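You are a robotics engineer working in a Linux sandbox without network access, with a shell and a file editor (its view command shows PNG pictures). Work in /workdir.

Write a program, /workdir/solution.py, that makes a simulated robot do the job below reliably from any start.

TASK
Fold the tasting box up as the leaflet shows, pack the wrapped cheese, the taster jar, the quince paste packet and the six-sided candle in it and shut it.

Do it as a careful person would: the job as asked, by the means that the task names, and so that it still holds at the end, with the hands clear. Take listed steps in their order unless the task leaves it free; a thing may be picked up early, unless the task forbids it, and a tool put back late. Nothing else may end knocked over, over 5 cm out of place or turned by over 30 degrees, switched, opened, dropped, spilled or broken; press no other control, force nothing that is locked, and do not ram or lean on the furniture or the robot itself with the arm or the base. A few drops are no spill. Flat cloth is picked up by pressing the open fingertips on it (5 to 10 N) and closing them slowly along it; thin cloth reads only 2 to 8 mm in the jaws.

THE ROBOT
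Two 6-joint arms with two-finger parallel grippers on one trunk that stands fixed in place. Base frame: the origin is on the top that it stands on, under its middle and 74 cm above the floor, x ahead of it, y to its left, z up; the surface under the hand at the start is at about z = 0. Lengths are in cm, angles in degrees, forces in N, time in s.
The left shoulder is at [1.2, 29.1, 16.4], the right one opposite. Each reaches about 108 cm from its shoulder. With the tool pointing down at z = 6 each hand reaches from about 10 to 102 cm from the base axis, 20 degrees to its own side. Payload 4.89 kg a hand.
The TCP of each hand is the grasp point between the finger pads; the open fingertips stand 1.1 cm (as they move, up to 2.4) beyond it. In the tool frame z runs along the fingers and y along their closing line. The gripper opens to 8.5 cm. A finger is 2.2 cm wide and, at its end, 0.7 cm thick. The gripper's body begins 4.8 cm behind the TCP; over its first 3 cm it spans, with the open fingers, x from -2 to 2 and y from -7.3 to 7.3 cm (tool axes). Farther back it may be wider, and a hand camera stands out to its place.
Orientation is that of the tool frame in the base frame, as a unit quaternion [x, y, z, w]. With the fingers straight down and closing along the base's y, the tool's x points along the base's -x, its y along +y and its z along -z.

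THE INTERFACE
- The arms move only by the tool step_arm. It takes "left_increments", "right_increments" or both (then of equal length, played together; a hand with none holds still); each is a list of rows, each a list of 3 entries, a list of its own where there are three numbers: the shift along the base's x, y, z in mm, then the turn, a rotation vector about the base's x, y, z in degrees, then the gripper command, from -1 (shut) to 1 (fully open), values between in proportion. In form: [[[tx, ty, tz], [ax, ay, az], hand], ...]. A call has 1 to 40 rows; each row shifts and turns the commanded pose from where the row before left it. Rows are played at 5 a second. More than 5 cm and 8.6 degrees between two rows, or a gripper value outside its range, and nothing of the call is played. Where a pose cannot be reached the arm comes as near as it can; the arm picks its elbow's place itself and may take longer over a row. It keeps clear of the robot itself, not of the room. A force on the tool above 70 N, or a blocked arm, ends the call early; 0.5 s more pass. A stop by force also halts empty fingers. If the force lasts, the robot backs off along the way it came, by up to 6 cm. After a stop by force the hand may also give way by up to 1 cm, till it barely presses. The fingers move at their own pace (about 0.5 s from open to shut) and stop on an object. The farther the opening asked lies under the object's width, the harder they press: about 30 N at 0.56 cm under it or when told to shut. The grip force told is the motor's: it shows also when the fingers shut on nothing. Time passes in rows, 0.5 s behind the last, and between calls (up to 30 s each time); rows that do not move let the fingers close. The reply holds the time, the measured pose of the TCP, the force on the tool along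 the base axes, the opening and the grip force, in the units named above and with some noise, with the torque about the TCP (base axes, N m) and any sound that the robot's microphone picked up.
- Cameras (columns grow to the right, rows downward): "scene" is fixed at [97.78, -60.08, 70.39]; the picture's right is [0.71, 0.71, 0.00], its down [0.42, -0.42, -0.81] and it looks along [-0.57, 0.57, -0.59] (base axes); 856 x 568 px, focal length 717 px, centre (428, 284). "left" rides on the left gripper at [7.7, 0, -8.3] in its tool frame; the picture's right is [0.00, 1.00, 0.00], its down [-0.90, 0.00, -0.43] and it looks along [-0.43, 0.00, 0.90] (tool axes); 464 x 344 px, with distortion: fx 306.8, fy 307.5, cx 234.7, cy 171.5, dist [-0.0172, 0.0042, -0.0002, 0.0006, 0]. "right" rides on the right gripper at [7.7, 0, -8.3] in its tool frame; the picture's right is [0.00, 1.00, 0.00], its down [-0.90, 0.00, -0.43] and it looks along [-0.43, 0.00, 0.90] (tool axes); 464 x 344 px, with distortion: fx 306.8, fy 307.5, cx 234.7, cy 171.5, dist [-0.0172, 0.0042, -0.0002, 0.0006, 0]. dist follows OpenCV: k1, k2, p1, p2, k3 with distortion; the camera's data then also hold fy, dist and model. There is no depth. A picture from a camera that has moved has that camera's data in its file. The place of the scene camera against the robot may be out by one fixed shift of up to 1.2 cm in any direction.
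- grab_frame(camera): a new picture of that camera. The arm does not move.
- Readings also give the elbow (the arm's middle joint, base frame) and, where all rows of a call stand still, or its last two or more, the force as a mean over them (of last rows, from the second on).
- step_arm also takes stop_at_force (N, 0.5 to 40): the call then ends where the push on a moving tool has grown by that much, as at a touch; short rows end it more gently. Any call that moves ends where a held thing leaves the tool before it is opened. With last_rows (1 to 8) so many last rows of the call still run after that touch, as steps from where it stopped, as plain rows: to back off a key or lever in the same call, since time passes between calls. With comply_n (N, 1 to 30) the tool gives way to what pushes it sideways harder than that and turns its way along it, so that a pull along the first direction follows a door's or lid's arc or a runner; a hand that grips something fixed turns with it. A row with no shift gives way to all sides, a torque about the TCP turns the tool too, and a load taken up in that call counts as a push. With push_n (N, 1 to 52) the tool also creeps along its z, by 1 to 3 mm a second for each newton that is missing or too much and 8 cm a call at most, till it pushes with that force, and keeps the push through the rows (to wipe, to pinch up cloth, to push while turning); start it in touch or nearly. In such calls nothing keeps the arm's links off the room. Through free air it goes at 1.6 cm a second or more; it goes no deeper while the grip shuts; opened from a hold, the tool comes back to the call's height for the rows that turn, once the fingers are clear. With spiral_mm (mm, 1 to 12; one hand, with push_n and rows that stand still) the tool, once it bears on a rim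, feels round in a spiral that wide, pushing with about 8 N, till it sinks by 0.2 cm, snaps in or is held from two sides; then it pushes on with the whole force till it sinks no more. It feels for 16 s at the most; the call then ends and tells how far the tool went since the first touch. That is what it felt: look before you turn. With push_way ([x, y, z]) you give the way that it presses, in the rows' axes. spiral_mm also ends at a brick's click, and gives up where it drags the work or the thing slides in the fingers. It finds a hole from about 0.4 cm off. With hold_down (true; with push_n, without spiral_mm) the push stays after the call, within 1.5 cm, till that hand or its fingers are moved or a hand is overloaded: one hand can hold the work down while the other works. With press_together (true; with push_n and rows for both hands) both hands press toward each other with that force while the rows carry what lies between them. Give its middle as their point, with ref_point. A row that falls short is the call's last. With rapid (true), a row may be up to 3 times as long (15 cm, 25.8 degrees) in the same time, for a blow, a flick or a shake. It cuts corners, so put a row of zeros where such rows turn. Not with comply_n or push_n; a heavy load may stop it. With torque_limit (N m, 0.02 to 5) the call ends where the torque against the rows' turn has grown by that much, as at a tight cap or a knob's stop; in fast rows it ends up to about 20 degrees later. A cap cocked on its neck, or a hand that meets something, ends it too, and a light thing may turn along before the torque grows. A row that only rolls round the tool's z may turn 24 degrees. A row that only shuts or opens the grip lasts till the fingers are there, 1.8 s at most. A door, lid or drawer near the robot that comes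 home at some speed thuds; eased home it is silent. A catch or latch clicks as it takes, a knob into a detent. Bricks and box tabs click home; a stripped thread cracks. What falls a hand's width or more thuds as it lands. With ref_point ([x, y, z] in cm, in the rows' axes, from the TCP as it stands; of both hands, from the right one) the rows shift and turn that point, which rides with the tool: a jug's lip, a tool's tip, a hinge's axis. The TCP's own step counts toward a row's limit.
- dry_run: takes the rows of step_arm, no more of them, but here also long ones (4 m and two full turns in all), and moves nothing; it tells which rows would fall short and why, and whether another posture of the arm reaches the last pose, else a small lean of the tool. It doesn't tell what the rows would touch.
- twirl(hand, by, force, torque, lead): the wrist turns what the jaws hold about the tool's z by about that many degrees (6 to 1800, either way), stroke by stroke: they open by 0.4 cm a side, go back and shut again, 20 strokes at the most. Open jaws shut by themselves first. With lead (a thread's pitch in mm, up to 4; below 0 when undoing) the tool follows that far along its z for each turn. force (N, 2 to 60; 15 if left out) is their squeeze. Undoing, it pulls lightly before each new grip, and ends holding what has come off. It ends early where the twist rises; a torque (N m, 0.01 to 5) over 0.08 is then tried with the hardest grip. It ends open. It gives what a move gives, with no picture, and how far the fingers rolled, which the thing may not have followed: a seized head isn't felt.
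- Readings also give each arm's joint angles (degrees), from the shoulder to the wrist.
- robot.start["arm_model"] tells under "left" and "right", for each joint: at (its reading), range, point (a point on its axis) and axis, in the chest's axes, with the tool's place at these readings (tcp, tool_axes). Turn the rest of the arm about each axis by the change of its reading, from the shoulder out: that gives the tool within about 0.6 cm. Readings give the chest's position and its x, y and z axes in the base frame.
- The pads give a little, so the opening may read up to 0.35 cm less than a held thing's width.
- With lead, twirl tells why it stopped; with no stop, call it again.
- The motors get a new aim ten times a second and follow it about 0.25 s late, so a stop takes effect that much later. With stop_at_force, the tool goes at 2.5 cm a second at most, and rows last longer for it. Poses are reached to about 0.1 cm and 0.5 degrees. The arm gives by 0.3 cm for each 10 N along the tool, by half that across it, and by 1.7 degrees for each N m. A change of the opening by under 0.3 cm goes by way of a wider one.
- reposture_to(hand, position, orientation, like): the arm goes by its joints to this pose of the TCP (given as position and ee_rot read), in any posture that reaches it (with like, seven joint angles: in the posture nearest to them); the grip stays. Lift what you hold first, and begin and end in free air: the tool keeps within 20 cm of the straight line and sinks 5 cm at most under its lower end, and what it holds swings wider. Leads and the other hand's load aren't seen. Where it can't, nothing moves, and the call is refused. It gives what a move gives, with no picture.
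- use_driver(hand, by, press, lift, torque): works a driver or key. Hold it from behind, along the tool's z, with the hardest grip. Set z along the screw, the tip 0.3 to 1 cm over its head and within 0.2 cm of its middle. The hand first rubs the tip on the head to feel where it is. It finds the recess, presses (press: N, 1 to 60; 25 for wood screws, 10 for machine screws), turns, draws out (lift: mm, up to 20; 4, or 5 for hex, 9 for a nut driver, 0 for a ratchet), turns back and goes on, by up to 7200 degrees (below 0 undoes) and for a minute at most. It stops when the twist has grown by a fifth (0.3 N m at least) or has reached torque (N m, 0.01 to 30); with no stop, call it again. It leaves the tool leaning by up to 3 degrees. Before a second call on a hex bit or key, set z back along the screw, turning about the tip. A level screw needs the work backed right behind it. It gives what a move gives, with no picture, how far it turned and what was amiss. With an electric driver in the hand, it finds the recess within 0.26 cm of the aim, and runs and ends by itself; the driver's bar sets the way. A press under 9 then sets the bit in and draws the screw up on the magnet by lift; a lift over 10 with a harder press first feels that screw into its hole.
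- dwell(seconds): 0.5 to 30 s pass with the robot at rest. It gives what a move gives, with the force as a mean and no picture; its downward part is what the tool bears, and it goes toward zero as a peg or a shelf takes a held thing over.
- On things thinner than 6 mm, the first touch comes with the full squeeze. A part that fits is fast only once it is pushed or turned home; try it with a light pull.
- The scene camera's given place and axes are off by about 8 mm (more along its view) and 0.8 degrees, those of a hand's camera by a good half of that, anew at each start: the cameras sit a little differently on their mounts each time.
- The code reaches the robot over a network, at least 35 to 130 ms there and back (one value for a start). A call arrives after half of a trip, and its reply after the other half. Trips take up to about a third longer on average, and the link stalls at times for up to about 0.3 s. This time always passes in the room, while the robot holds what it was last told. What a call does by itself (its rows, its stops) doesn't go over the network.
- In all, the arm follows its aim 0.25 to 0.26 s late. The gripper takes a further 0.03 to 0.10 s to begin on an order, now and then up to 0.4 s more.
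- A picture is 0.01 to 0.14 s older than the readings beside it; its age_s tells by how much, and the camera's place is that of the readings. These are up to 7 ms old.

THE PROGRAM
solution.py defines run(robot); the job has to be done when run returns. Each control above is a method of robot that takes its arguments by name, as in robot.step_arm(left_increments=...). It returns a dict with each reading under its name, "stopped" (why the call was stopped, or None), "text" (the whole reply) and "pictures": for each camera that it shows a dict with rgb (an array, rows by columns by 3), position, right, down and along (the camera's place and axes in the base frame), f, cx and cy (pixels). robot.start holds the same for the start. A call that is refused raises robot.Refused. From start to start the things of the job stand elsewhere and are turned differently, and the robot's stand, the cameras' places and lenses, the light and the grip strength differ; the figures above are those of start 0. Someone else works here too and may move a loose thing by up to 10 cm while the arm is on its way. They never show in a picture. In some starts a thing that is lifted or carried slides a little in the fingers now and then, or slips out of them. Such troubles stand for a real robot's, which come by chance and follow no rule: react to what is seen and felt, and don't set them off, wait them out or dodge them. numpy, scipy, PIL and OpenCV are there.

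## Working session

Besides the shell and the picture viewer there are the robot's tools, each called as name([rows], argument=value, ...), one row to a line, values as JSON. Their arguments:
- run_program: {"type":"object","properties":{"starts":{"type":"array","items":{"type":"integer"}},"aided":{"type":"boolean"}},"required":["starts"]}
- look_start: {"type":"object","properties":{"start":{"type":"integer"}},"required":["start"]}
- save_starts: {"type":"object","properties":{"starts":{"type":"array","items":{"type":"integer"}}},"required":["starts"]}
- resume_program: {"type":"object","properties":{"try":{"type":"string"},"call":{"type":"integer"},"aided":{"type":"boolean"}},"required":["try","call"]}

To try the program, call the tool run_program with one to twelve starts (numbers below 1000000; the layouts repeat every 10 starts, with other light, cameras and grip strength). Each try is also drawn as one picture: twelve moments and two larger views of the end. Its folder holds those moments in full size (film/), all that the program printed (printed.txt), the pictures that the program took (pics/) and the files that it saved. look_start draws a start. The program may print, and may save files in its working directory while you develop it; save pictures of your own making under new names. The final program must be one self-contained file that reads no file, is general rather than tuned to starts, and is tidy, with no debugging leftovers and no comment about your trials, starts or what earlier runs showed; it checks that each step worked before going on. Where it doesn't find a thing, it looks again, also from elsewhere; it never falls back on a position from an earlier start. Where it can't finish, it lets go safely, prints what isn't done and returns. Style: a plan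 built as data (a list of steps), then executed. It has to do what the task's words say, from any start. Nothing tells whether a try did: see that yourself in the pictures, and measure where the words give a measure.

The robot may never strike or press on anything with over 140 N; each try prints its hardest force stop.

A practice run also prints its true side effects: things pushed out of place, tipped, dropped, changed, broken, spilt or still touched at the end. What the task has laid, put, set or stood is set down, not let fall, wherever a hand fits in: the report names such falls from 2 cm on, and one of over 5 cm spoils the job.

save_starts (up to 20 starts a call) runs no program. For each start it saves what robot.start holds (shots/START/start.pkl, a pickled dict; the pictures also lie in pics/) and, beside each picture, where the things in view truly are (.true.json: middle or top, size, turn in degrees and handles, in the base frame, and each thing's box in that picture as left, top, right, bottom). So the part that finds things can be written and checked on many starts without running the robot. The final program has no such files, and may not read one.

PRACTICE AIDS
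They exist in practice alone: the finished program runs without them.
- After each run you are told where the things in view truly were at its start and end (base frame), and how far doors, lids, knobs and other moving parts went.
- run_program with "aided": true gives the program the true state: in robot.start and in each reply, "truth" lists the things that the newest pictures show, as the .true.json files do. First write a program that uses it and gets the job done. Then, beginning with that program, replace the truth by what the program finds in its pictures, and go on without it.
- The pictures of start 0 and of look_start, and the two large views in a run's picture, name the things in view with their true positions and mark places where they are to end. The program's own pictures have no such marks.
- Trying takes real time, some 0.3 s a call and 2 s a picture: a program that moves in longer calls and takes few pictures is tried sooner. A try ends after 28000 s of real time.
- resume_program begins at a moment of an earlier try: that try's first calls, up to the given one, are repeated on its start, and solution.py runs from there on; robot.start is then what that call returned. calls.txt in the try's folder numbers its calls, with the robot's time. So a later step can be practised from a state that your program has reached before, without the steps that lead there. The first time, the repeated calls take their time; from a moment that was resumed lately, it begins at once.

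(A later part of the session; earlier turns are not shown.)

```bash
cd /workdir && cat src/e_room.py
```

```text
# ---------------------------------------------------------------- planning

FEET = np.array([[0, 0, 6.3], [6, 42, 7.7], [6, -42, 7.7]])        # x, y, radius of the mast's and the arms' feet
FENCE = 67.                                                        # the arms need this much room to each side
GONE = np.array([999., 0, 0])                                      # a place at which nothing is in the way
TIGHT, ROOMY, AMPLE = .6, 1.3, 4.                                  # clearances: to go on, to aim for, and enough

Part = namedtuple('Part', 'way helps presses', defaults=[True])    # one hand's key poses, and choices for the other
Variant = namedtuple('Variant', 'how parts')
Choice = namedtuple('Choice', 'score hand how ways helps')


def stacked(ways):
    """Ways of equal length as one pose of arrays."""
    return Pose(*(np.array([[pose[i] for pose in way] for way in ways]) for i in range(3)))


def spread_over(places, points):
    """Points of the box's frame at each of many places."""
    return np.asarray(points, float) @ np.swapaxes(turn(places[:, 2]), 1, 2) + (places * [1, 1, 0])[:, None]


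def seen_from(places, points):
    """Points of the base frame in the box's frame at each of many places."""
    return (points - (places * [1, 1, 0])[:, None]) @ turn(places[:, 2])


def outlines(states, names=PANELS):
    return [corners[name] for corners, name in product(map(panel_corners, states), names)]


class Footprint:
    """How far it is from some convex outlines, seen from above."""

    def __init__(self, some):
        chart = np.ones((400, 400), np.uint8)
        for corners in some:
            cv2.fillConvexPoly(chart, np.int32(np.rint(corners[:, 1::-1] * 2 + 200)), 0)
        self.far = np.minimum(cv2.distanceTransform(chart, cv2.DIST_L2, 5) / 2, 99)

    def gaps(self, places, circles):
        """The gap to each circle (x, y, radius) at each place."""
        cells = np.clip(np.rint(seen_from(places, circles * [1, 1, 0]) * 2 + 200), 0, 399).astype(int)
        return self.far[cells[..., 0], cells[..., 1]] - circles[:, 2]

    def passing(self, place, goals, circles):
        """The least gap to each circle on the straight slide to each goal."""
        return np.min([self.gaps(place + t * (goals - place), circles) for t in steps(1 / 12, 1, 1 / 12)], 0)

    def free(self, place, goals, circles):
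        """For each goal, whether a straight slide to it meets none of the circles."""
        least = np.minimum(self.gaps(place[None], circles) - .3, .6)
        return (self.passing(place, goals, circles) >= least).all(1)


LEAFLET_PRINT = Footprint([LEAFLET_FOOT])


class Room:
    """What is known of the table and of all that is on it."""

    def __init__(self):
        self.table = self.place = self.leaflet_home = None
        self.leaflet = GONE
        self.fence, self.swing = (-FENCE, FENCE), dict.fromkeys(HANDS, JOINT_RANGE)
        self.angles, self.things, self.packed, self.locked = {}, {}, {}, {}
        self.failures, self.random, self.passed = 0, np.random.default_rng(0), {hand: np.zeros((0, 6)) for hand in HANDS}

    def whim(self, *shape):
        """A little chance in each choice after a step has failed, so that the next try is not the same."""
        return self.failures * self.random.random(shape)

    def set_leaflet(self, place):
        """The shoulders cannot turn past where their housings would meet the leaflet."""
        self.leaflet, q = place, np.outer(np.arange(-171, 172), np.eye(6)[0])
        for hand in HANDS:
            barred = q[slab_gap(balls(hand, q, q[:, 1])[:, 3], leaflet_slabs(place)) < RADII[3] + .25, 0]
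            self.swing[hand] = np.array([[barred[barred < 20].max(initial=-169) - 1, barred[barred > 20].min(initial=169) + 1],
                                         *JOINT_RANGE[1:]])

    @contextmanager
    def supposing(self, leaflet):
        """Takes the leaflet to stand elsewhere for a while."""
        known = self.leaflet
        self.set_leaflet(leaflet)
        try:
            yield
        finally:
            self.set_leaflet(known)

    def set_table(self, place, half):
        """The arms may reach a little beyond the table's ends; farther out there may be a wall."""
        self.table, ends = (place, half), place[1] + (np.abs(turn(place[2])[1, :2]) @ half + 11) * np.array([-1, 1])
        self.fence = min(ends[0], -FENCE), max(ends[1], FENCE)

    def inside(self, points):
        """How far points lie inside the table's edge."""
        place, half = self.table
        return (half - np.abs((points[..., :2] - place[:2]) @ turn(place[2])[:2, :2])).min(-1)

    def fixed_circles(self, step=None):
        """The robot's feet and the leaflet's; the box must not end where the leaflet has to go back to."""
        places = [self.leaflet] + [self.leaflet_home] * (self.leaflet_home is not None and step is PLAN[-1])
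        return np.vstack([FEET, *(put(place, border(LEAFLET_FOOT, 2)[:, :3]) + .5 * UP for place in places)])

    def box_circles(self, above=-1):
        """The box's edges, as far as they are above some height."""
        edges = carried(panel_frames(self.place, self.angles), EDGE_PANEL, EDGE_POINT)[::3]
        return edges[edges[:, 2] > above] * [1, 1, 0]

    def packed_places(self):
        return {name: put(self.place, spot) for name, spot in self.packed.items()}

    def thing_circles(self, names):
        return np.reshape([[*self.things[name][:2], np.linalg.norm(THINGS[name].outline, axis=1).max()]
                           for name in names], (-1, 3))

    def slabs(self, things=(), box=False):
        """The leaflet, some things and, if asked for, those panels of the box that do not lie flat."""
        panels = box_slabs(self.place, self.angles) if box and self.place is not None else []
        return (leaflet_slabs(self.leaflet) + [thing_slab(name, self.things[name]) for name in things]
                + [slab for slab in panels if slab[0][2] > .8])

    def clearance(self, hand, q, w, slabs):
        """An arm's balls, and how clear it is of its joints' stops, the table, the fence, the mast, itself and some slabs."""
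        B = balls(hand, q, w)
        return B, np.nan_to_num(np.min([
            (np.minimum(B[..., 1] - self.fence[0], self.fence[1] - B[..., 1]) - RADII).min(-1),
            np.minimum(q - self.swing[hand][:, 0], self.swing[hand][:, 1] - q).min(-1) / 3,
            (B[..., 2] - RADII)[..., 2:-8].min(-1), gap(B, BERTH, MAST[:, :3], MAST[:, 3]) + 1,
            gap(B[..., OUTER, :], RADII[OUTER], B[..., ROOT, :], RADII[ROOT]) - 2.8,
            (slab_gap(B, slabs) - RADII)[..., 2:].min(-1)], 0), nan=-99)

    def clear_at(self, hand, poses, slabs):
        p, R, w = map(np.array, zip(*poses))
        return self.clearance(hand, joints(hand, p, R), w, slabs)

    def reach(self, hand, places, ways, slabs, tall=()):
        """An arm's balls and least clearance for each place of the box and each way."""
        ways, R = stacked(ways), turn(places[:, 2])[:, None, None]
        q = joints(hand, (R @ ways.p[..., None])[..., 0] + (places * [1, 1, 0])[:, None, None], R @ ways.R)
        B, clear = self.clearance(hand, q, ways.w, slabs)
        if tall:
            links = seen_from(places, B[..., LINKS, :].reshape(len(places), -1, 3)).reshape(B[..., LINKS, :].shape)
            clear = np.fmin(clear, (slab_gap(links, tall) - RADII[LINKS]).min(-1))
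        return B, np.where(np.ptp(q[..., 5], axis=-1) < 180, clear.min(-1), -99)

    def best_help(self, hand, places, part, slabs, tall, least, enough):
        """For each place, the clearance of a part with the best help of the other hand, and which that is."""
        B, own = (a[:, 0] for a in self.reach(hand, places, [part.way], slabs, tall))
        which = np.zeros(len(places), int)
        if part.helps is None:
            return own, which
        best, first = np.full(len(places), -99.), 0
        while first < len(part.helps):
            left = np.flatnonzero((own > least) & (best < np.minimum(own, enough)))
            if not len(left):
                break
            some = part.helps[first:first + 1 + 300 // len(left)]
            C, clear = self.reach(other(hand), places[left], some, slabs, tall)
            if part.presses:
                clear = np.minimum(clear, self.inside(C[..., 0, -1, :]) - .1)
            between = np.minimum(gap(B[left, None], BERTH, C[..., LINKS, :], BERTH[LINKS]),
                                 gap(B[left, None][..., LINKS, :], BERTH[LINKS], C[..., HAND, :], BERTH[HAND]))
            clear = np.fmin(np.minimum(clear, np.minimum(own[left, None], enough)), between.min(-1) + .5)
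            better = clear.max(1) > best[left]
            best[left[better]], which[left[better]] = clear.max(1)[better], first + clear.argmax(1)[better]
            first += len(some)
        return best, which

    def choose(self, step, things):
        """The best way to do a step where the box is, clear of some things; None if there is none."""
        here, slabs, best, top = self.place[None], self.slabs(things), None, -np.inf
        if (self.inside(put(self.place, step.rests)).min() < -.6
                or step.sweep.gaps(here, self.fixed_circles(step)).min() < 0
                or step.sweep.gaps(here, self.thing_circles(things)).min(initial=9) < 0):
            return None
        for variant, hand in product(step.options, HANDS):
            shunned = self.whim()
            least = max(TIGHT, top + shunned)
            found = [self.best_help(hand, here, part, slabs, step.tall, least, AMPLE) for part in variant.parts]
            score = min(AMPLE, *(clear[0] for clear, _ in found))
            if score > least:
                top = score - shunned
                best = Choice(score, hand, variant.how, [part.way for part in variant.parts],
                              [part.helps and part.helps[i[0]] for part, (_, i) in zip(variant.parts, found)])
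        return best

    def suits(self, step, places, need):
        """Whether a step can be done at each of many places."""
        fit = ((self.inside(spread_over(places, step.rests)).min(1) > need - .9)
               & (step.footprint.gaps(places, self.fixed_circles(step)).min(1) > 1))
        done, slabs = np.zeros(len(places), bool), self.slabs()
        for variant, hand in product(step.options, HANDS):
            left = np.flatnonzero(fit & ~done)
            for part in variant.parts:
                if len(left):
                    left = left[self.best_help(hand, places[left], part, slabs, step.tall, need, need + .1)[0] > need]
            done[left] = True
        return done

    def in_the_way(self, goals):
        """For each goal, which things the box would meet as it slides there."""
        return Footprint(outlines([self.angles])).passing(self.place, goals, self.thing_circles(self.things)) < 1.5

    def good_places(self, step, least=0):
        """Places, some `least` way off but within a slide, at which a step can be done, and with how much room."""
        turns = steps(-60, 60, 7.5) if self.angles else [0]
        moves = np.array(list(product(range(-24, 37, 2), range(-42, 43, 3), turns)))
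        goals = self.place + moves[np.linalg.norm(moves[:, :2], axis=1) >= least]
        goals = goals[self.inside(spread_over(goals, step.rests)).min(1) > 0]
        goals = goals[Footprint(outlines([self.angles])).free(self.place, goals, self.fixed_circles())]
        for need in (ROOMY + .8, ROOMY + .2, TIGHT + .3):
            left = goals[self.suits(step, goals, need)] if len(goals) else goals
            if len(left) >= 8:
                break
        return left, need

    def better_place(self, coming, least=0):
        """A place at which the next step, and as many more as may be, can be done; None if there is none."""
        left, need = self.good_places(coming[0], least)
        if not len(left):
            return None
        cost = (np.linalg.norm((left - self.place)[:, :2], axis=1) + .3 * np.abs(left[:, 2] - self.place[2])
                + 25 * self.in_the_way(left).sum(1) + 4 * self.whim(len(left)))
        alive = np.argsort(cost)[:1500]
        for step in coming[1:] if self.angles else ():
            if len(alive):
                alive = alive[self.suits(step, left[alive], need)]
                cost[alive] -= 8
        return left[cost.argmin()]

    def best_stroke(self, grips, place, move, own, slabs, lift=0.):
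        """The hand, the grip and the largest part of a move that it can make with a thing of some `own` slabs."""
        places = place + steps(0, 1, 1 / 6)[:, None] * move
        ways, tall = [[moved(grip, max(7, lift) * UP), grip] for grip in grips], [slab for slab in own if slab[0][2] > 6]
        clear = np.array([np.minimum.accumulate(self.reach(hand, places, ways, slabs, tall)[1]) for hand in HANDS])
        merit = np.where(clear > TIGHT, np.minimum(clear, AMPLE) + 4 * np.arange(7)[:, None] + 2 * self.whim(*clear.shape), -99)[:, 1:]
        hand, part, grip = best_index(merit)
        return HANDS[hand], grips[grip], (part + 1) / 6 * (merit.max() > 0)

    def leaflet_lifts(self, goals):
        """Just off the table where the leaflet's straight way to a goal is free, else over the things and the box."""
        circles = np.vstack([self.thing_circles(self.things), self.box_circles()]) + UP
        return np.where(LEAFLET_PRINT.free(self.leaflet, goals, circles), .8, 10)

    def leaflet_stroke(self, goal):
        """The hand, the grip, the part of the way to a goal that it can carry the leaflet, and how high."""
        lift = self.leaflet_lifts(goal[None])[0]
        own, box = leaflet_slabs(NOWHERE) + leaflet_slabs(NOWHERE, lift), box_slabs(self.place, self.angles)
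        return *self.best_stroke(LEAFLET_GRIPS, self.leaflet, goal - self.leaflet, own, box, lift), lift

    def leaflet_aside(self, works):
        """A place for the leaflet at which something works, within one stroke of where it is and of its home."""
        home, foot = self.leaflet if self.leaflet_home is None else self.leaflet_home, LEAFLET_PRINT
        goals = home + np.array(list(product(range(-40, 41, 4), range(-70, 71, 5), [0])))
        goals = goals[self.inside(spread_over(goals, border(LEAFLET_FOOT, 9)[:, :3])).min(1) > 2]
        goals = goals[(foot.gaps(goals, np.vstack([self.thing_circles(self.things), self.box_circles()])).min(1) > 1.6)
                      & foot.free(self.leaflet, goals, np.vstack([FEET, self.box_circles(6.5)]) + UP)
                      & foot.free(home, goals, FEET + UP)]
        off_stage = foot.gaps(goals, np.array([[34, -12, 0], [34, 12, 0]])).sum(1)
        cost = np.linalg.norm((goals - home)[:, :2], axis=1) / 2 + 4 * self.leaflet_lifts(goals) - off_stage
        for goal in goals[np.argsort(cost)]:
            if self.leaflet_stroke(goal)[2] == 1:
                with self.supposing(goal):
                    if self.leaflet_stroke(home)[2] == 1 and works():
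                        return goal
        return None

    def free_places(self, name, goal, hands):
        """Places for a thing that are out of the box's way up to its goal, and that some hands can reach upright."""
        spots = np.array([(x, y, 2.6) for x in range(-30, 80, 3) for y in range(-84, 85, 3)])
        others = np.vstack([self.fixed_circles(), FEET[1:] + 9 * UP, self.thing_circles(self.things)])
        space = np.minimum(self.inside(spots) + 2.5, (np.linalg.norm((spots[:, None] - others)[..., :2], axis=2) - others[:, 2]).min(1))
        away = Footprint(outlines([self.angles])).gaps(self.place + steps(0, 1, 1 / 6)[:, None] * (goal - self.place), spots).min(0)
        cost = np.linalg.norm((spots - self.things[name])[:, :2], axis=1) - 4 * np.minimum(away, 18) - 12 * np.minimum(space, 9)
        cost += 80 * (spots[:, 0] < 10)
        places = np.array([(*spots[i, :2], yaw) for i in np.argsort(cost) if space[i] > 6.5 and away[i] > 5
                           for yaw in range(0, 360, 90)]).reshape(-1, 3)
        way = [moved(grasp(name), 10 * UP), grasp(name)]
        fit = {hand: self.reach(hand, places, [way], self.slabs())[1][:, 0] > 2 for hand in HANDS}
        return np.vstack([places[:0], *(places[fit[hand] & fit[second]][:8] for hand in hands for second in HANDS)])

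    def carries(self, name, goals, grips):
        """Ways to take a thing to one of some goals, the best first: hand, grip, and its places before and after."""
        starts = self.things[name] + np.outer(np.arange(0, 360, max(30, THINGS[name].period)), UP)
        others, found = [thing for thing in self.things if thing != name], []
        for grip, hand in product(grips, HANDS):
            wide = moved(grip, w=min(OPEN, grip.w + 2))
            first = self.reach(hand, starts, [[moved(wide, 10 * UP), wide]], self.slabs(others, box=True))[1][:, 0]
            second = self.reach(hand, goals, [[moved(grip, 10 * UP), grip]], self.slabs(others))[1][:, 0]
            spins = [joints(hand, put(place, grip.p), turn(place[2]) @ grip.R)[5] for place in (*starts, *goals)]
            swing = np.nan_to_num(np.abs(np.subtract.outer(spins[:len(starts)], spins[len(starts):])))
            clear = np.minimum.outer(first, second)
            far = np.linalg.norm((starts[0] - SHOULDER * MIRROR[hand])[:2]) + np.linalg.norm((goals - starts[0])[:, :2], axis=1)
            merit = np.minimum(clear, 3) - swing / 400 - 4 * grip.R[2, 2] - far / 40 - grip.w / 4 + self.whim(*clear.shape) / 2
            i, j = best_index(np.where(clear > TIGHT, merit, -99))
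            if clear[i, j] > TIGHT:
                found.append((-merit[i, j], len(found), hand, grip, starts[i], goals[j]))
        return [way[2:] for way in sorted(found)]

    def route(self, hand, start, goal, second, w, room):
        """Joint angles from one pose to another that keep some `room` to all things and to the second arm's balls."""
        slabs = self.slabs(self.things, box=True)
        weights = np.array([1.6, 1.6, 1.2, .7, .7, .5])

        def clearance(q):
            B, clear = self.clearance(hand, q, np.full(len(q), w), slabs)
            return np.fmin(np.minimum(clear, (B[..., 2] - RADII)[:, -8:].min(1) - 1), apart(B, second))

        def free(a, b):
            q = np.linspace(a, b, 2 + int(np.abs((b - a) * weights).max() / 2))
            need = np.minimum(room, (ends - .15 + .04 * np.linalg.norm((q[:, None] - nodes[:2]) * weights, axis=2)).min(1))
            return (clearance(q) > need).all()

        vias = [moved(pose, up * UP) for up in (0, 5, 10, 16, 24) for pose in (start, goal)]
        nodes = joints(hand, np.array([pose.p for pose in vias]), np.array([pose.R for pose in vias]))
        ends = clearance(nodes[:2])
        if not (ends[0] > -50 and ends[1] >= 0):
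            return None
        random = self.random
        for count in (0, 60) if room > 2 else (0, 60, 300):
            between = nodes[0] + random.random((count, 6)) * (nodes[1] - nodes[0])
            between[::3, 1:3] = random.uniform([-30, 50], [30, 110], (count // 3, 2))
            between[1::3, 1:3] = random.uniform([-45, 95], [-5, 145], (count // 3, 2))
            between += random.normal(0, [15, 10, 12, 0, 8, 30], (count, 6))
            between[:, 3] = between[:, 1] + between[:, 2] - random.uniform(*np.sort(nodes[:2] @ [0, 1, 1, -1, 0, 0]) + [-10, 10], count)
            nodes = np.vstack([nodes, between, self.passed[hand][:30 * (count == 60)]])
            nodes = np.vstack([nodes[:2], nodes[2:][clearance(nodes[2:]) > room + .2]])
            lengths = np.linalg.norm((nodes[:, None] - nodes) * weights, axis=2) + 8
            for _ in range(20 + count):
                cost, before = dijkstra(lengths, indices=1, return_predecessors=True)
                if np.isinf(cost[0]):
                    break
                path = [0]
                while path[-1] != 1:
                    path.append(before[path[-1]])
                blocked = [(i, j) for i, j in zip(path, path[1:]) if not free(nodes[i], nodes[j])]
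                if not blocked:
                    self.passed[hand] = np.vstack([nodes[path], self.passed[hand][:30]])
                    return nodes[path]
                for i, j in blocked:
                    lengths[i, j] = lengths[j, i] = 0
        return None
```

```bash
cd /workdir && cat src/f_steps.py
```

```text
# ---------------------------------------------------------------- the steps, in the box's frame

CREEP = .09                 # cm a row, for fingertips that are on the table


class Crease:
    """Hand poses at a crease: u runs outward from it, z up and s along it."""

    def __init__(self, at, out, along=(0, 0)):
        self.at, self.out, self.along = (np.array([*v, 0.]) for v in (at, out, along))

    def pose(self, u, z, s, lean, inner, camera, w):
        across = self.out * cosd(lean) - UP * sind(lean)
        return tip_pose(self.at + u * self.out + z * UP + s * self.along + inner * across,
                        -UP * cosd(lean) - self.out * sind(lean), camera, w)

    def edgewise(self, u, z, lean, camera):
        """Shut fingers with the tip of their narrow inner side at u, z."""
        return self.pose(u, z, 0, lean, FINGER / 2, camera * self.out, 0.)

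    def astride(self, u, z, w, lean=0., s=0.):
        """Fingers that open across the crease, with the tip of the inner pad at u, z, s."""
        return self.pose(u, z, s, lean, w / 2, self.along, w)


def shape(poses):
    return np.array([hand_balls(pose.p, pose.R[:, 0], pose.R[:, 2], pose.w) for pose in poses])


def sparing(ways, states):
    """Those ways on which all of a hand but its fingertips keeps clear of the table and of the box in some states."""
    B, slabs = np.array([shape(way) for way in ways]), [slab for angles in states for slab in box_slabs(NOWHERE, angles)]
    return list(compress(ways, (np.minimum(slab_gap(B, slabs), B[..., 2]) - RADII[HAND])[..., ~FINGERS[HAND]].min((1, 2)) > .3))


def leaving_room(helps, way, states=(), least=1.5):
    """Those ways of a second hand that also keep clear of the first hand's way."""
    helps, first = sparing(helps, states), shape(way)
    return [some for some in helps if gap(shape(some)[:, None], RADII[HAND], first, RADII[HAND]).min() > least]


def helpers(tips, way, states, leans=(12, 30), least=1.5):
    """The ways in which a second hand can have its fingertips on one of some points."""
    hows = product(leans, tips, range(0, 360, 45), range(0, 360, 90))
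    return leaving_room([[leaning(tip, lean, *how)] for lean, tip, *how in hows], way, states, least)


class Step:
    """A piece of work on the box, as a rule by one hand while the other holds the box down."""
    leaves = {}             # the angles that it leaves panels at
    passes = ()             # other angles on the way there
    accepts = {}            # the ranges that those must then lie in
    needs = None            # an earlier step that a failed try of this one may undo
    rests = [(x, y, 0) for x in (-5, 5) for y in (-6, 9)]       # points that must lie on the table

    def prepare(self, before):
        self.before, self.after = before, {**before, **self.leaves}
        self.states = [before, *({**before, **angles} for angles in self.passes), self.after]
        corners = [panel_corners(angles) for angles in self.states]
        self.sweep = Footprint(outlines(self.states, [name for name in PANELS if np.ptp([c[name] for c in corners], axis=0).max() > 1]))
        self.footprint = Footprint(outlines(self.states))
        self.tall = [slab for angles in self.states for slab in box_slabs(NOWHERE, angles) if slab[0][2] > 6]
        self.options = list(self.variants())

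    def do(self, job, choice):
        job.take_up(self, choice)
        self.start(job, choice)
        self.work(job, choice.hand, choice.how, choice)
        job.room.angles = dict(self.after)
        job.let_go(choice.hand, other(choice.hand))

    def start(self, job, choice):
        job.hold_down(other(choice.hand), choice.helps[0][0])
        job.measure(job.look(*CAMERAS), ())

    def done(self, room):
        return all(low <= room.angles.get(name, 0) <= high for name, (low, high) in self.accepts.items())


class Fold(Step):
    """Lifts a panel by its edge and folds it far over, so that it springs back to where it belongs."""

    def __init__(self, panel, at, length, top, dwell, rest, holds):
        self.name, self.panel = f'fold up the {panel}', panel
        self.crease, self.length = Crease(at, PANELS[panel].out), length
        self.top, self.dwell, self.holds = top, dwell, holds
        self.leaves, self.passes, self.accepts = {panel: rest}, [{panel: top - 4}], {panel: (rest - 22, rest + 25)}
        if PANELS[panel].parent == 'lid':
            self.rests = [(x, y, 0) for x in (-5, 5) for y in (3, 29)]
        else:
            self.leaves.update({name: -40 for name in PANELS if PANELS[name].parent == panel})

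    def behind(self, r, angle, camera):
        """The fingertips on the panel's outer face, r from the crease."""
        lean = np.interp(angle, [30, 60, 100, 150], [0, 12, 12, 0])
        off = np.interp(angle, [0, 70], [0, CARD / 2])
        return self.crease.edgewise(r * cosd(angle) + off * sind(angle), r * sind(angle) + off * (1 - cosd(angle)), lean, camera)

    def variants(self):
        for camera in (1, -1):
            way = [self.crease.edgewise(self.length + 1.2, z, 0, camera) for z in (8, 0)]
            way += [self.behind(self.length - 1.1, angle, camera) for angle in (60, self.top)]
            yield Variant(camera, [Part(way, helpers(self.holds, way, self.states, (12, 27, 42)))])

    def work(self, job, hand, camera, choice):
        L, inner = self.length, self.length - 1.1

        def beside(z):
            return self.crease.edgewise(L + .7, z, 0, camera)

        job.go(hand, beside(8), beside(.7))
        floor = job.feel_table(hand, beside(0))
        edge, r = self.crease.edgewise(L, floor, 0, camera), L - .4
        job.skim(hand, edge, -self.crease.out)
        if job.room.angles.get(self.panel, 0) < 20:
            r = L - job.bear_on(hand, edge, -self.crease.out, 14.5)
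            job.go(hand, *(self.behind(r, angle, camera) for angle in steps(3, 27, 3)))
            job.go(hand, beside(r * sind(27)), beside(.8))
            job.skim(hand, edge, -self.crease.out)
            r += .1
        job.go(hand, self.crease.edgewise(r, floor, 0, camera), speed=CREEP, still=2)
        job.go(hand, *(self.behind(np.interp(angle, [30, 70], [r, inner]), angle, camera)
                       for angle in [*steps(3, 30, 3), *steps(34, self.top, 5)]), still=3)
        aim = self.top
        for _ in range(self.dwell):
            tip = job.tip(hand) - self.crease.at
            aim += self.top - 2 - np.degrees(np.arctan2(tip[2] - CARD / 2, tip @ self.crease.out - FINGER / 2))
            job.go(hand, self.behind(inner, aim, camera), still=3)
        job.go(hand, *(self.behind(inner, angle, camera) for angle in steps(self.top, 50, 10)),
               self.crease.edgewise(L, 8, 0, camera))


class TuckEar(Step):
    """Sweeps an ear far into the box, low down, so that its soft side wall does not give way."""

    def __init__(self, side, end, top, rest):
        self.panel = f'{SIDE_NAME[side]} {END_NAME[end]} ear'
        self.name, self.side, self.end, self.top = f'tuck in the {self.panel}', side, end, top
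        self.crease = Crease((side * SIDE_X, end * EAR_Y), (side, 0), (0, end))
        self.leaves, self.passes, self.accepts = {self.panel: rest}, [{self.panel: 20}], {self.panel: (60, 120)}

    def behind(self, angle, camera, up=0.):
        off = FINGER / 2 * abs(cosd(angle)) + .7 * abs(sind(angle)) + CARD / 2
        u, s = off * cosd(angle) - 4.3 * sind(angle), off * sind(angle) + 4.3 * cosd(angle)
        return self.crease.pose(u, 1.3 + up, s, np.interp(angle, [45, 135], [14, -8]), 0, camera * self.crease.out, 0.)

    def variants(self):
        for camera in (1, -1):
            way = [self.behind(-65, camera, 7)] + [self.behind(angle, camera) for angle in (-65, 0, 80, self.top)]
            yield Variant(camera, [Part(way, helpers([(-3 * self.side, -3 * self.end, CARD)], way, self.states))])

    def work(self, job, hand, camera, choice):
        job.go(hand, self.behind(-65, camera, 7), self.behind(-65, camera))
        job.go(hand, *(self.behind(angle, camera) for angle in steps(-55, self.top, 8)), still=8)
        job.go(hand, *(self.behind(angle, camera) for angle in steps(140, 65, 15)), self.behind(65, camera, 7))


class Raise(Step):
    """Takes a chain of panels by its side edge, turns it upright about its first crease and lets it down again."""

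    def __init__(self, panel, r, edge, load, top, upright, rest, hold):
        self.name, self.panel, self.r, self.edge, self.load = f'fold up the {panel}', panel, r, edge, load
        self.top, self.hold = top, hold
        self.leaves, self.passes, self.accepts = {panel: rest}, [{panel: 45}, upright], {panel: (rest - 14, rest + 20)}

    def at(self, angle, side, camera, out=0., up=0.):
        panel = PANELS[self.panel]
        tip = [side * (self.edge + FINGER / 2 + out), panel.at[1] + panel.out[1] * self.r * cosd(angle), self.r * sind(angle) + up]
        return tip_pose(tip, -UP, camera * X)

    def variants(self):
        for how in product((RIGHT, LEFT), (1, -1)):
            way = [self.at(0, *how, 1, 8)] + [self.at(angle, *how, 1) for angle in (0, 45, self.top)]
            yield Variant(how, [Part(way, helpers([self.hold], way, self.states))])

    def lift(self, job, hand, how, first, load):
        """Takes the edge where it stands at a first angle; tells whether it stayed on the fingers till it was upright."""
        inward = -how[0] * X
        way = turn(job.room.place[2]) @ inward
        job.go(hand, self.at(first, *how, .7, 8), self.at(first, *how, .7, .7))
        up = max(-2, .3 - self.r * sind(first)) if first else job.feel_table(hand, self.at(0, *how, .7))
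        job.skim(hand, self.at(first, *how, 0, up), inward)
        job.go(hand, self.at(first, *how, -.1, up), speed=CREEP)
        job.arms.press(hand, way, load)

        def felt():
            return job.force(hand) @ inward < -load / 3

        def carry(a, b, pace):
            job.go(hand, *(self.at(angle, *how, -.1, up) for angle in steps(a, b, np.degrees(pace / self.r))), still=3,
                   push_n=load, push_way=list(way))
            return felt()

        held = felt() and carry(first, 40, .4) and carry(40, 62, .4) and carry(62, self.top, .6)
        if held:
            carry(self.top, self.leaves[self.panel] - np.degrees(up / self.r), .7)
        job.arms.back_off(hand, way * (abs(job.tip(hand)[0]) - self.edge - FINGER / 2 - 1.2))
        job.arms.shift(hand, 6 * UP)
        return held

    def work(self, job, hand, how, choice):
        for again in range(3):
            first = job.room.angles.get(self.panel, 0)
            if self.lift(job, hand, how, min(first, 38) * (first > 10 and again < 2), self.load + again):
                return
            job.measure(job.look(*CAMERAS), list(self.accepts))
        raise Trouble(f'the {self.panel} slips off the fingers')


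class RollFront(Step):
    """Rolls the inner wall over the ears and down; the other hand then presses its tabs home."""
    name = 'roll the inner wall over and click its tabs home'
    leaves = {'front wall': 90, 'wall top': 90, 'inner wall': 90, 'right side': 90, 'left side': 90,
              'right front ear': 90, 'left front ear': 90}
    accepts = {'front wall': (72, 180)}
    SPRUNG = {'front wall': 52, 'wall top': 40, 'inner wall': 62}

    @staticmethod
    def way(camera, rolled=False):
        crease = Crease((2.5 * camera, FRONT_Y), (0, -1), (camera, 0))
        if rolled:
            way = [crease.astride(u, z, OPEN, 25) for u, z in ((-1, 13), (-2.7, 7.6), (-7.2, 7.2))]
        else:
            way = [crease.astride(12.5, 9.5, 4, 25), crease.astride(11.7, 5.2, 4, 25)]
            way += [crease.astride(9.3 * cosd(angle) + .7 * sind(angle), 9.3 * sind(angle), 4, 25) for angle in steps(35, 90, 5)]
        for angle in steps(95 if rolled else 5, 160, 5):
            top = min(90, angle)
            u = -.62 * sind(top) - 3.7 * sind(angle) + np.interp(angle, [0, 65], [.8, CARD / 2]) * cosd(angle)
            z = 5.45 + .62 * cosd(top) + np.interp(angle, [0, 60], [3.3, 3.7]) * cosd(angle) + CARD / 2 * sind(angle)
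            lean = np.interp(angle, [90, 135, 160], [25, 10, 0])
            outer = .17 + np.interp(angle, [75, 105], [.7, 0])
            way.append(crease.astride(u, z, max(4 if angle < 60 else 0, (outer - u) / cosd(lean)), lean))
        return way + [crease.astride(-.7, 2, .85)]

    def variants(self):
        for camera in (1, -1):
            way = self.way(camera)
            key, tops = [way[i] for i in (0, 1, 13, 31, -1)], [(-x * camera, -9.35, 5.8) for x in (6, 7.5)]
            yield Variant(camera, [Part(key, helpers([(0, 3, CARD)], key, self.states)),
                                   Part(way[-1:], helpers(tops, way[-1:], [self.after], (15, 30, 45), .5))])

    @staticmethod
    def clicked(job):
        return job.arms.heard.count('click') >= 2

    def do(self, job, choice):
        if not self.done(job.room):
            job.arms.heard, job.room.locked = [], {}
        if not self.clicked(job):
            super().do(job, choice)
        job.room.locked = self.leaves

    def work(self, job, hand, camera, choice):
        way, second, top = self.way(camera, job.room.angles.get('inner wall', 0) > 20), other(hand), choice.helps[1][0]
        job.room.angles.update(self.SPRUNG)
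        job.go(hand, *way[:-1])
        job.room.angles = dict(self.after)
        self.draw_in(job, hand, way[-1])
        job.let_go(second)
        for again in range(3):
            if self.clicked(job):
                break
            if again:
                self.draw_in(job, hand, way[-1])
            job.bring({second: placed(job.room.place, moved(top, 3 * UP))}, stay=hand)
            job.go(second, moved(top, 1.3 * UP))
            job.arms.touch(second, -2 * UP, 5)
            for force in (15, 28, 42):
                if force < 20 or not self.clicked(job):
                    job.arms.press(second, -UP, force)
            job.arms.back_off(second, 4 * UP)
        job.go(hand, moved(way[-1], w=4), still=2)
        job.go(hand, moved(way[-1], 7 * UP, 4))
        if not self.clicked(job):
            job.room.angles.update(self.SPRUNG)
            raise Trouble('the tabs did not click')

    @staticmethod
    def draw_in(job, hand, pinch):
        """Squeezes the two walls together and lifts, till the tabs have come over the base to their slots."""
        job.go(hand, moved(pinch, .3 * Y, 0), still=3)
        for up in (.3, .6, .9, 1.2):
            close = job.arms.width(hand) < 1.05
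            job.go(hand, moved(pinch, up * UP, 0), still=3)
            if close:
                break
        job.go(hand, moved(pinch, up / 2 * UP), still=3)


class Pack(Step):
    """Sets a thing down in a quarter of the tray, with the fingers across that quarter's diagonal."""

    def __init__(self, thing, side, end):
        self.name, self.thing = f'pack the {thing}', thing
        self.slots = [np.array([3.7 * side, 3.7 * end, -45 * side * end + spin]) for spin in (0, 180)]

    def variants(self):
        for slot in self.slots:
            grip = placed(slot, grasp(self.thing))
            yield Variant(slot, [Part([moved(grip, 10 * UP), grip], None)])

    def do(self, job, choice):
        job.pack(self.thing, self.slots)

    def done(self, room):
        return self.thing in room.packed


def lid_point(wall, lid, a, n=0., x=0.):
    """The point a along the lid from its hinge and n off its outer face."""
    both = wall + lid
    return np.array([x, BACK_Y + WALL * cosd(wall) + a * cosd(both) + n * sind(both),
                     CARD / 2 + WALL * sind(wall) + a * sind(both) - n * cosd(both)])


class BendLid(Step):
    """Lifts the lid from under its flap and bends it far forward; the other hand keeps the box from sliding."""
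    name = 'fold the lid forward'
    leaves, accepts = {'back wall': 42, 'lid': 28}, {'back wall': (28, 125), 'lid': (10, 125)}
    passes = [{'back wall': 45}, {'back wall': 90}, {'back wall': 90, 'lid': 62}]
    PATH = np.array([(0, 0, 23, -1.1), (0, 0, 19.6, -1.1), (12, 0, 18.8, .3), (25, 3, 17.3, .9),       # back wall, lid,
                     (45, 7, 16.5, 1), (67, 8, 16.5, 1), (89, 10, 16.5, .9), (89, 36, 16.5, .9), (89, 62, 16.5, .9)])      # along, off

    def at(self, t, azimuth, roll):
        wall, lid, along, off = (np.interp(t, range(len(column)), column) for column in self.PATH.T)
        return leaning(lid_point(wall, lid, along, off), np.interp(wall + lid, [40, 100, 140], [50, 35, 20]), azimuth, roll)

    def variants(self):
        for how in product((90, 55, 125), (180, 130, 230)):
            way = [moved(self.at(0, *how), 7 * UP)] + [self.at(t, *how) for t in (0, 4, 6, 8)]
            yield Variant(how, [Part(way, helpers([(0, -11.3, 2.5)], way, self.states[3:4], (20, 35)), presses=False)])

    def start(self, job, choice):
        job.go(other(choice.hand), moved(choice.helps[0][0], 8 * UP - Y), moved(choice.helps[0][0], -Y), choice.helps[0][0])

    def work(self, job, hand, how, choice):
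        job.go(hand, choice.ways[0][0], *(self.at(t, *how) for t in steps(0, 8, .2)), still=8)
        job.go(hand, *(self.at(t, *how) for t in steps(8, 4, .25)), moved(self.at(4, *how), 4 * Y + 2 * UP))
        job.go(other(hand), moved(choice.helps[0][0], -2 * Y), moved(choice.helps[0][0], 6 * UP - 2 * Y))


class Shut(Step):
    """One open hand brings back wall and lid home as a corner; the other tucks the flap in behind the front wall."""
    name = 'shut the box'
    leaves = {'back wall': 90, 'lid': 91, 'flap': 88, 'right back ear': 90, 'left back ear': 90}
    passes, accepts = [{'back wall': 90, 'lid': 45}], {'back wall': (80, 110), 'lid': (82, 115)}
    MEET = [(-11.5, 12.5), (-9.8, 10.5), (-8.3, 9.5), (-7.4, 9.3)]                      # the tucking fingertips' y, z
    TUCK = [(72, -7.6, 8.3), (76, -7.9, 7.3), (79, -8.2, 6.8), (81, -8.4, 6.6)]         # the lid's angle and y, z

    def __init__(self, needs):
        self.needs = needs

    @staticmethod
    def corner(lid, camera, swing, back=-.1):
        """One fingertip on the upright back wall and the other on the lid."""
        leans = np.arange(0, 80, .1)
        lean = leans[np.abs((OPEN * sind(leans) - 1.8) * sind(lid) - (OPEN * cosd(leans) - .25) * cosd(lid)).argmin()]
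        along = -UP * cosd(lean) - Y * sind(lean)
        tip = np.array([0, 9.9 + back - OPEN / 2 * cosd(lean), 3.8 + OPEN / 2 * sind(lean)])
        return tip_pose(tip - FINGER / 2 * sind(abs(swing)) * along, along * cosd(swing) + X * sind(swing),
                        camera * (X * cosd(swing) - along * sind(swing)), OPEN)

    def behind(self, *how):
        return moved(self.corner(40, *how, 15), w=0.)

    def variants(self):
        spots = [(-16, 13)] * 3 + [self.MEET[-1], self.TUCK[-1][1:]]
        tucks = [[leaning((0, y, z), 55, *how) for y, z in spots] for how in product((270, 240, 300), (90, 270))]
        for swing, camera in product((0, -30, 30), (1, -1)):
            way = [self.behind(camera, swing), self.corner(40, camera, swing, 12)]
            way += [self.corner(lid, camera, swing) for lid in (40, 68, 81)]
            yield Variant((camera, swing), [Part(way, leaving_room(tucks, way, least=0), presses=False)])

    def start(self, job, choice):
        job.go(other(choice.hand), choice.helps[0][0])

    def work(self, job, hand, how, choice):
        second, waiting = other(hand), choice.helps[0][0]

        def tuck(y, z):
            return placed(job.room.place, moved(waiting, (y + 16) * Y + (z - 13) * UP))

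        job.go(hand, self.behind(*how))
        job.go(hand, self.corner(40, *how, 12), speed=1)
        job.go(hand, *(self.corner(lid, *how) for lid in (40, 50, 60, 68)), speed=1, still=2)
        job.arms.go(second, *(tuck(y, z) for y, z in self.MEET), speed=.7, still=2)
        for lid, y, z in self.TUCK:
            job.arms.play({hand: [placed(job.room.place, self.corner(lid, *how))], second: [tuck(y, z)]}, speed=.4, still=2)
        job.arms.go(second, tuck(-16, 10))
        for lid in (85, 88, 91, 93):
            job.go(hand, self.corner(lid, *how), speed=.4, still=3)
            if job.force(hand)[2] > 8 and lid < 91:
                job.go(hand, self.corner(60, *how), self.corner(40, *how), self.corner(40, *how, 12), self.behind(*how), speed=1.5)
                raise Trouble('the flap or a wing did not go in')
        job.go(hand, moved(self.corner(93, *how), 2 * Y + 6 * UP), speed=1)


BEND_LID = BendLid()
PLAN = [
    *(Fold(f'{SIDE_NAME[side]} side', (side * SIDE_X, 0), 5.36, 163, 3, 91, [(-x * side, y, CARD) for x in (4, 2) for y in (-3.5, 3.5)])
      for side in (RIGHT, LEFT)),
    *(TuckEar(side, FRONT, top=154, rest=84) for side in (RIGHT, LEFT)),
    Raise('front wall', r=9.5, edge=8.69, load=9, top=87, upright={'front wall': 87}, rest=40, hold=(0, 3, CARD)),
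    RollFront(),
    *(TuckEar(side, BACK, top=170, rest=93) for side in (RIGHT, LEFT)),
    Raise('back wall', r=19, edge=13.25, load=6.5, top=97, upright={'back wall': 88, 'lid': 13}, rest=4, hold=(0, -1, CARD)),
    *(Fold(f'{SIDE_NAME[side]} wing', (side * WING_X, 25), 4.55, 167, 1, 90, [(-x * side, y, CARD) for x in (3.5, 1.5) for y in (21, 28)])
      for side in (RIGHT, LEFT)),
    Fold('flap', (0, FLAP_Y), 4.44, 107, 0, 56, [(0, 21, CARD)]),
    Pack('cheese', RIGHT, FRONT), Pack('jar', RIGHT, BACK), Pack('quince paste', LEFT, BACK), Pack('candle', LEFT, FRONT),
    BEND_LID, Shut(needs=BEND_LID),
]
```

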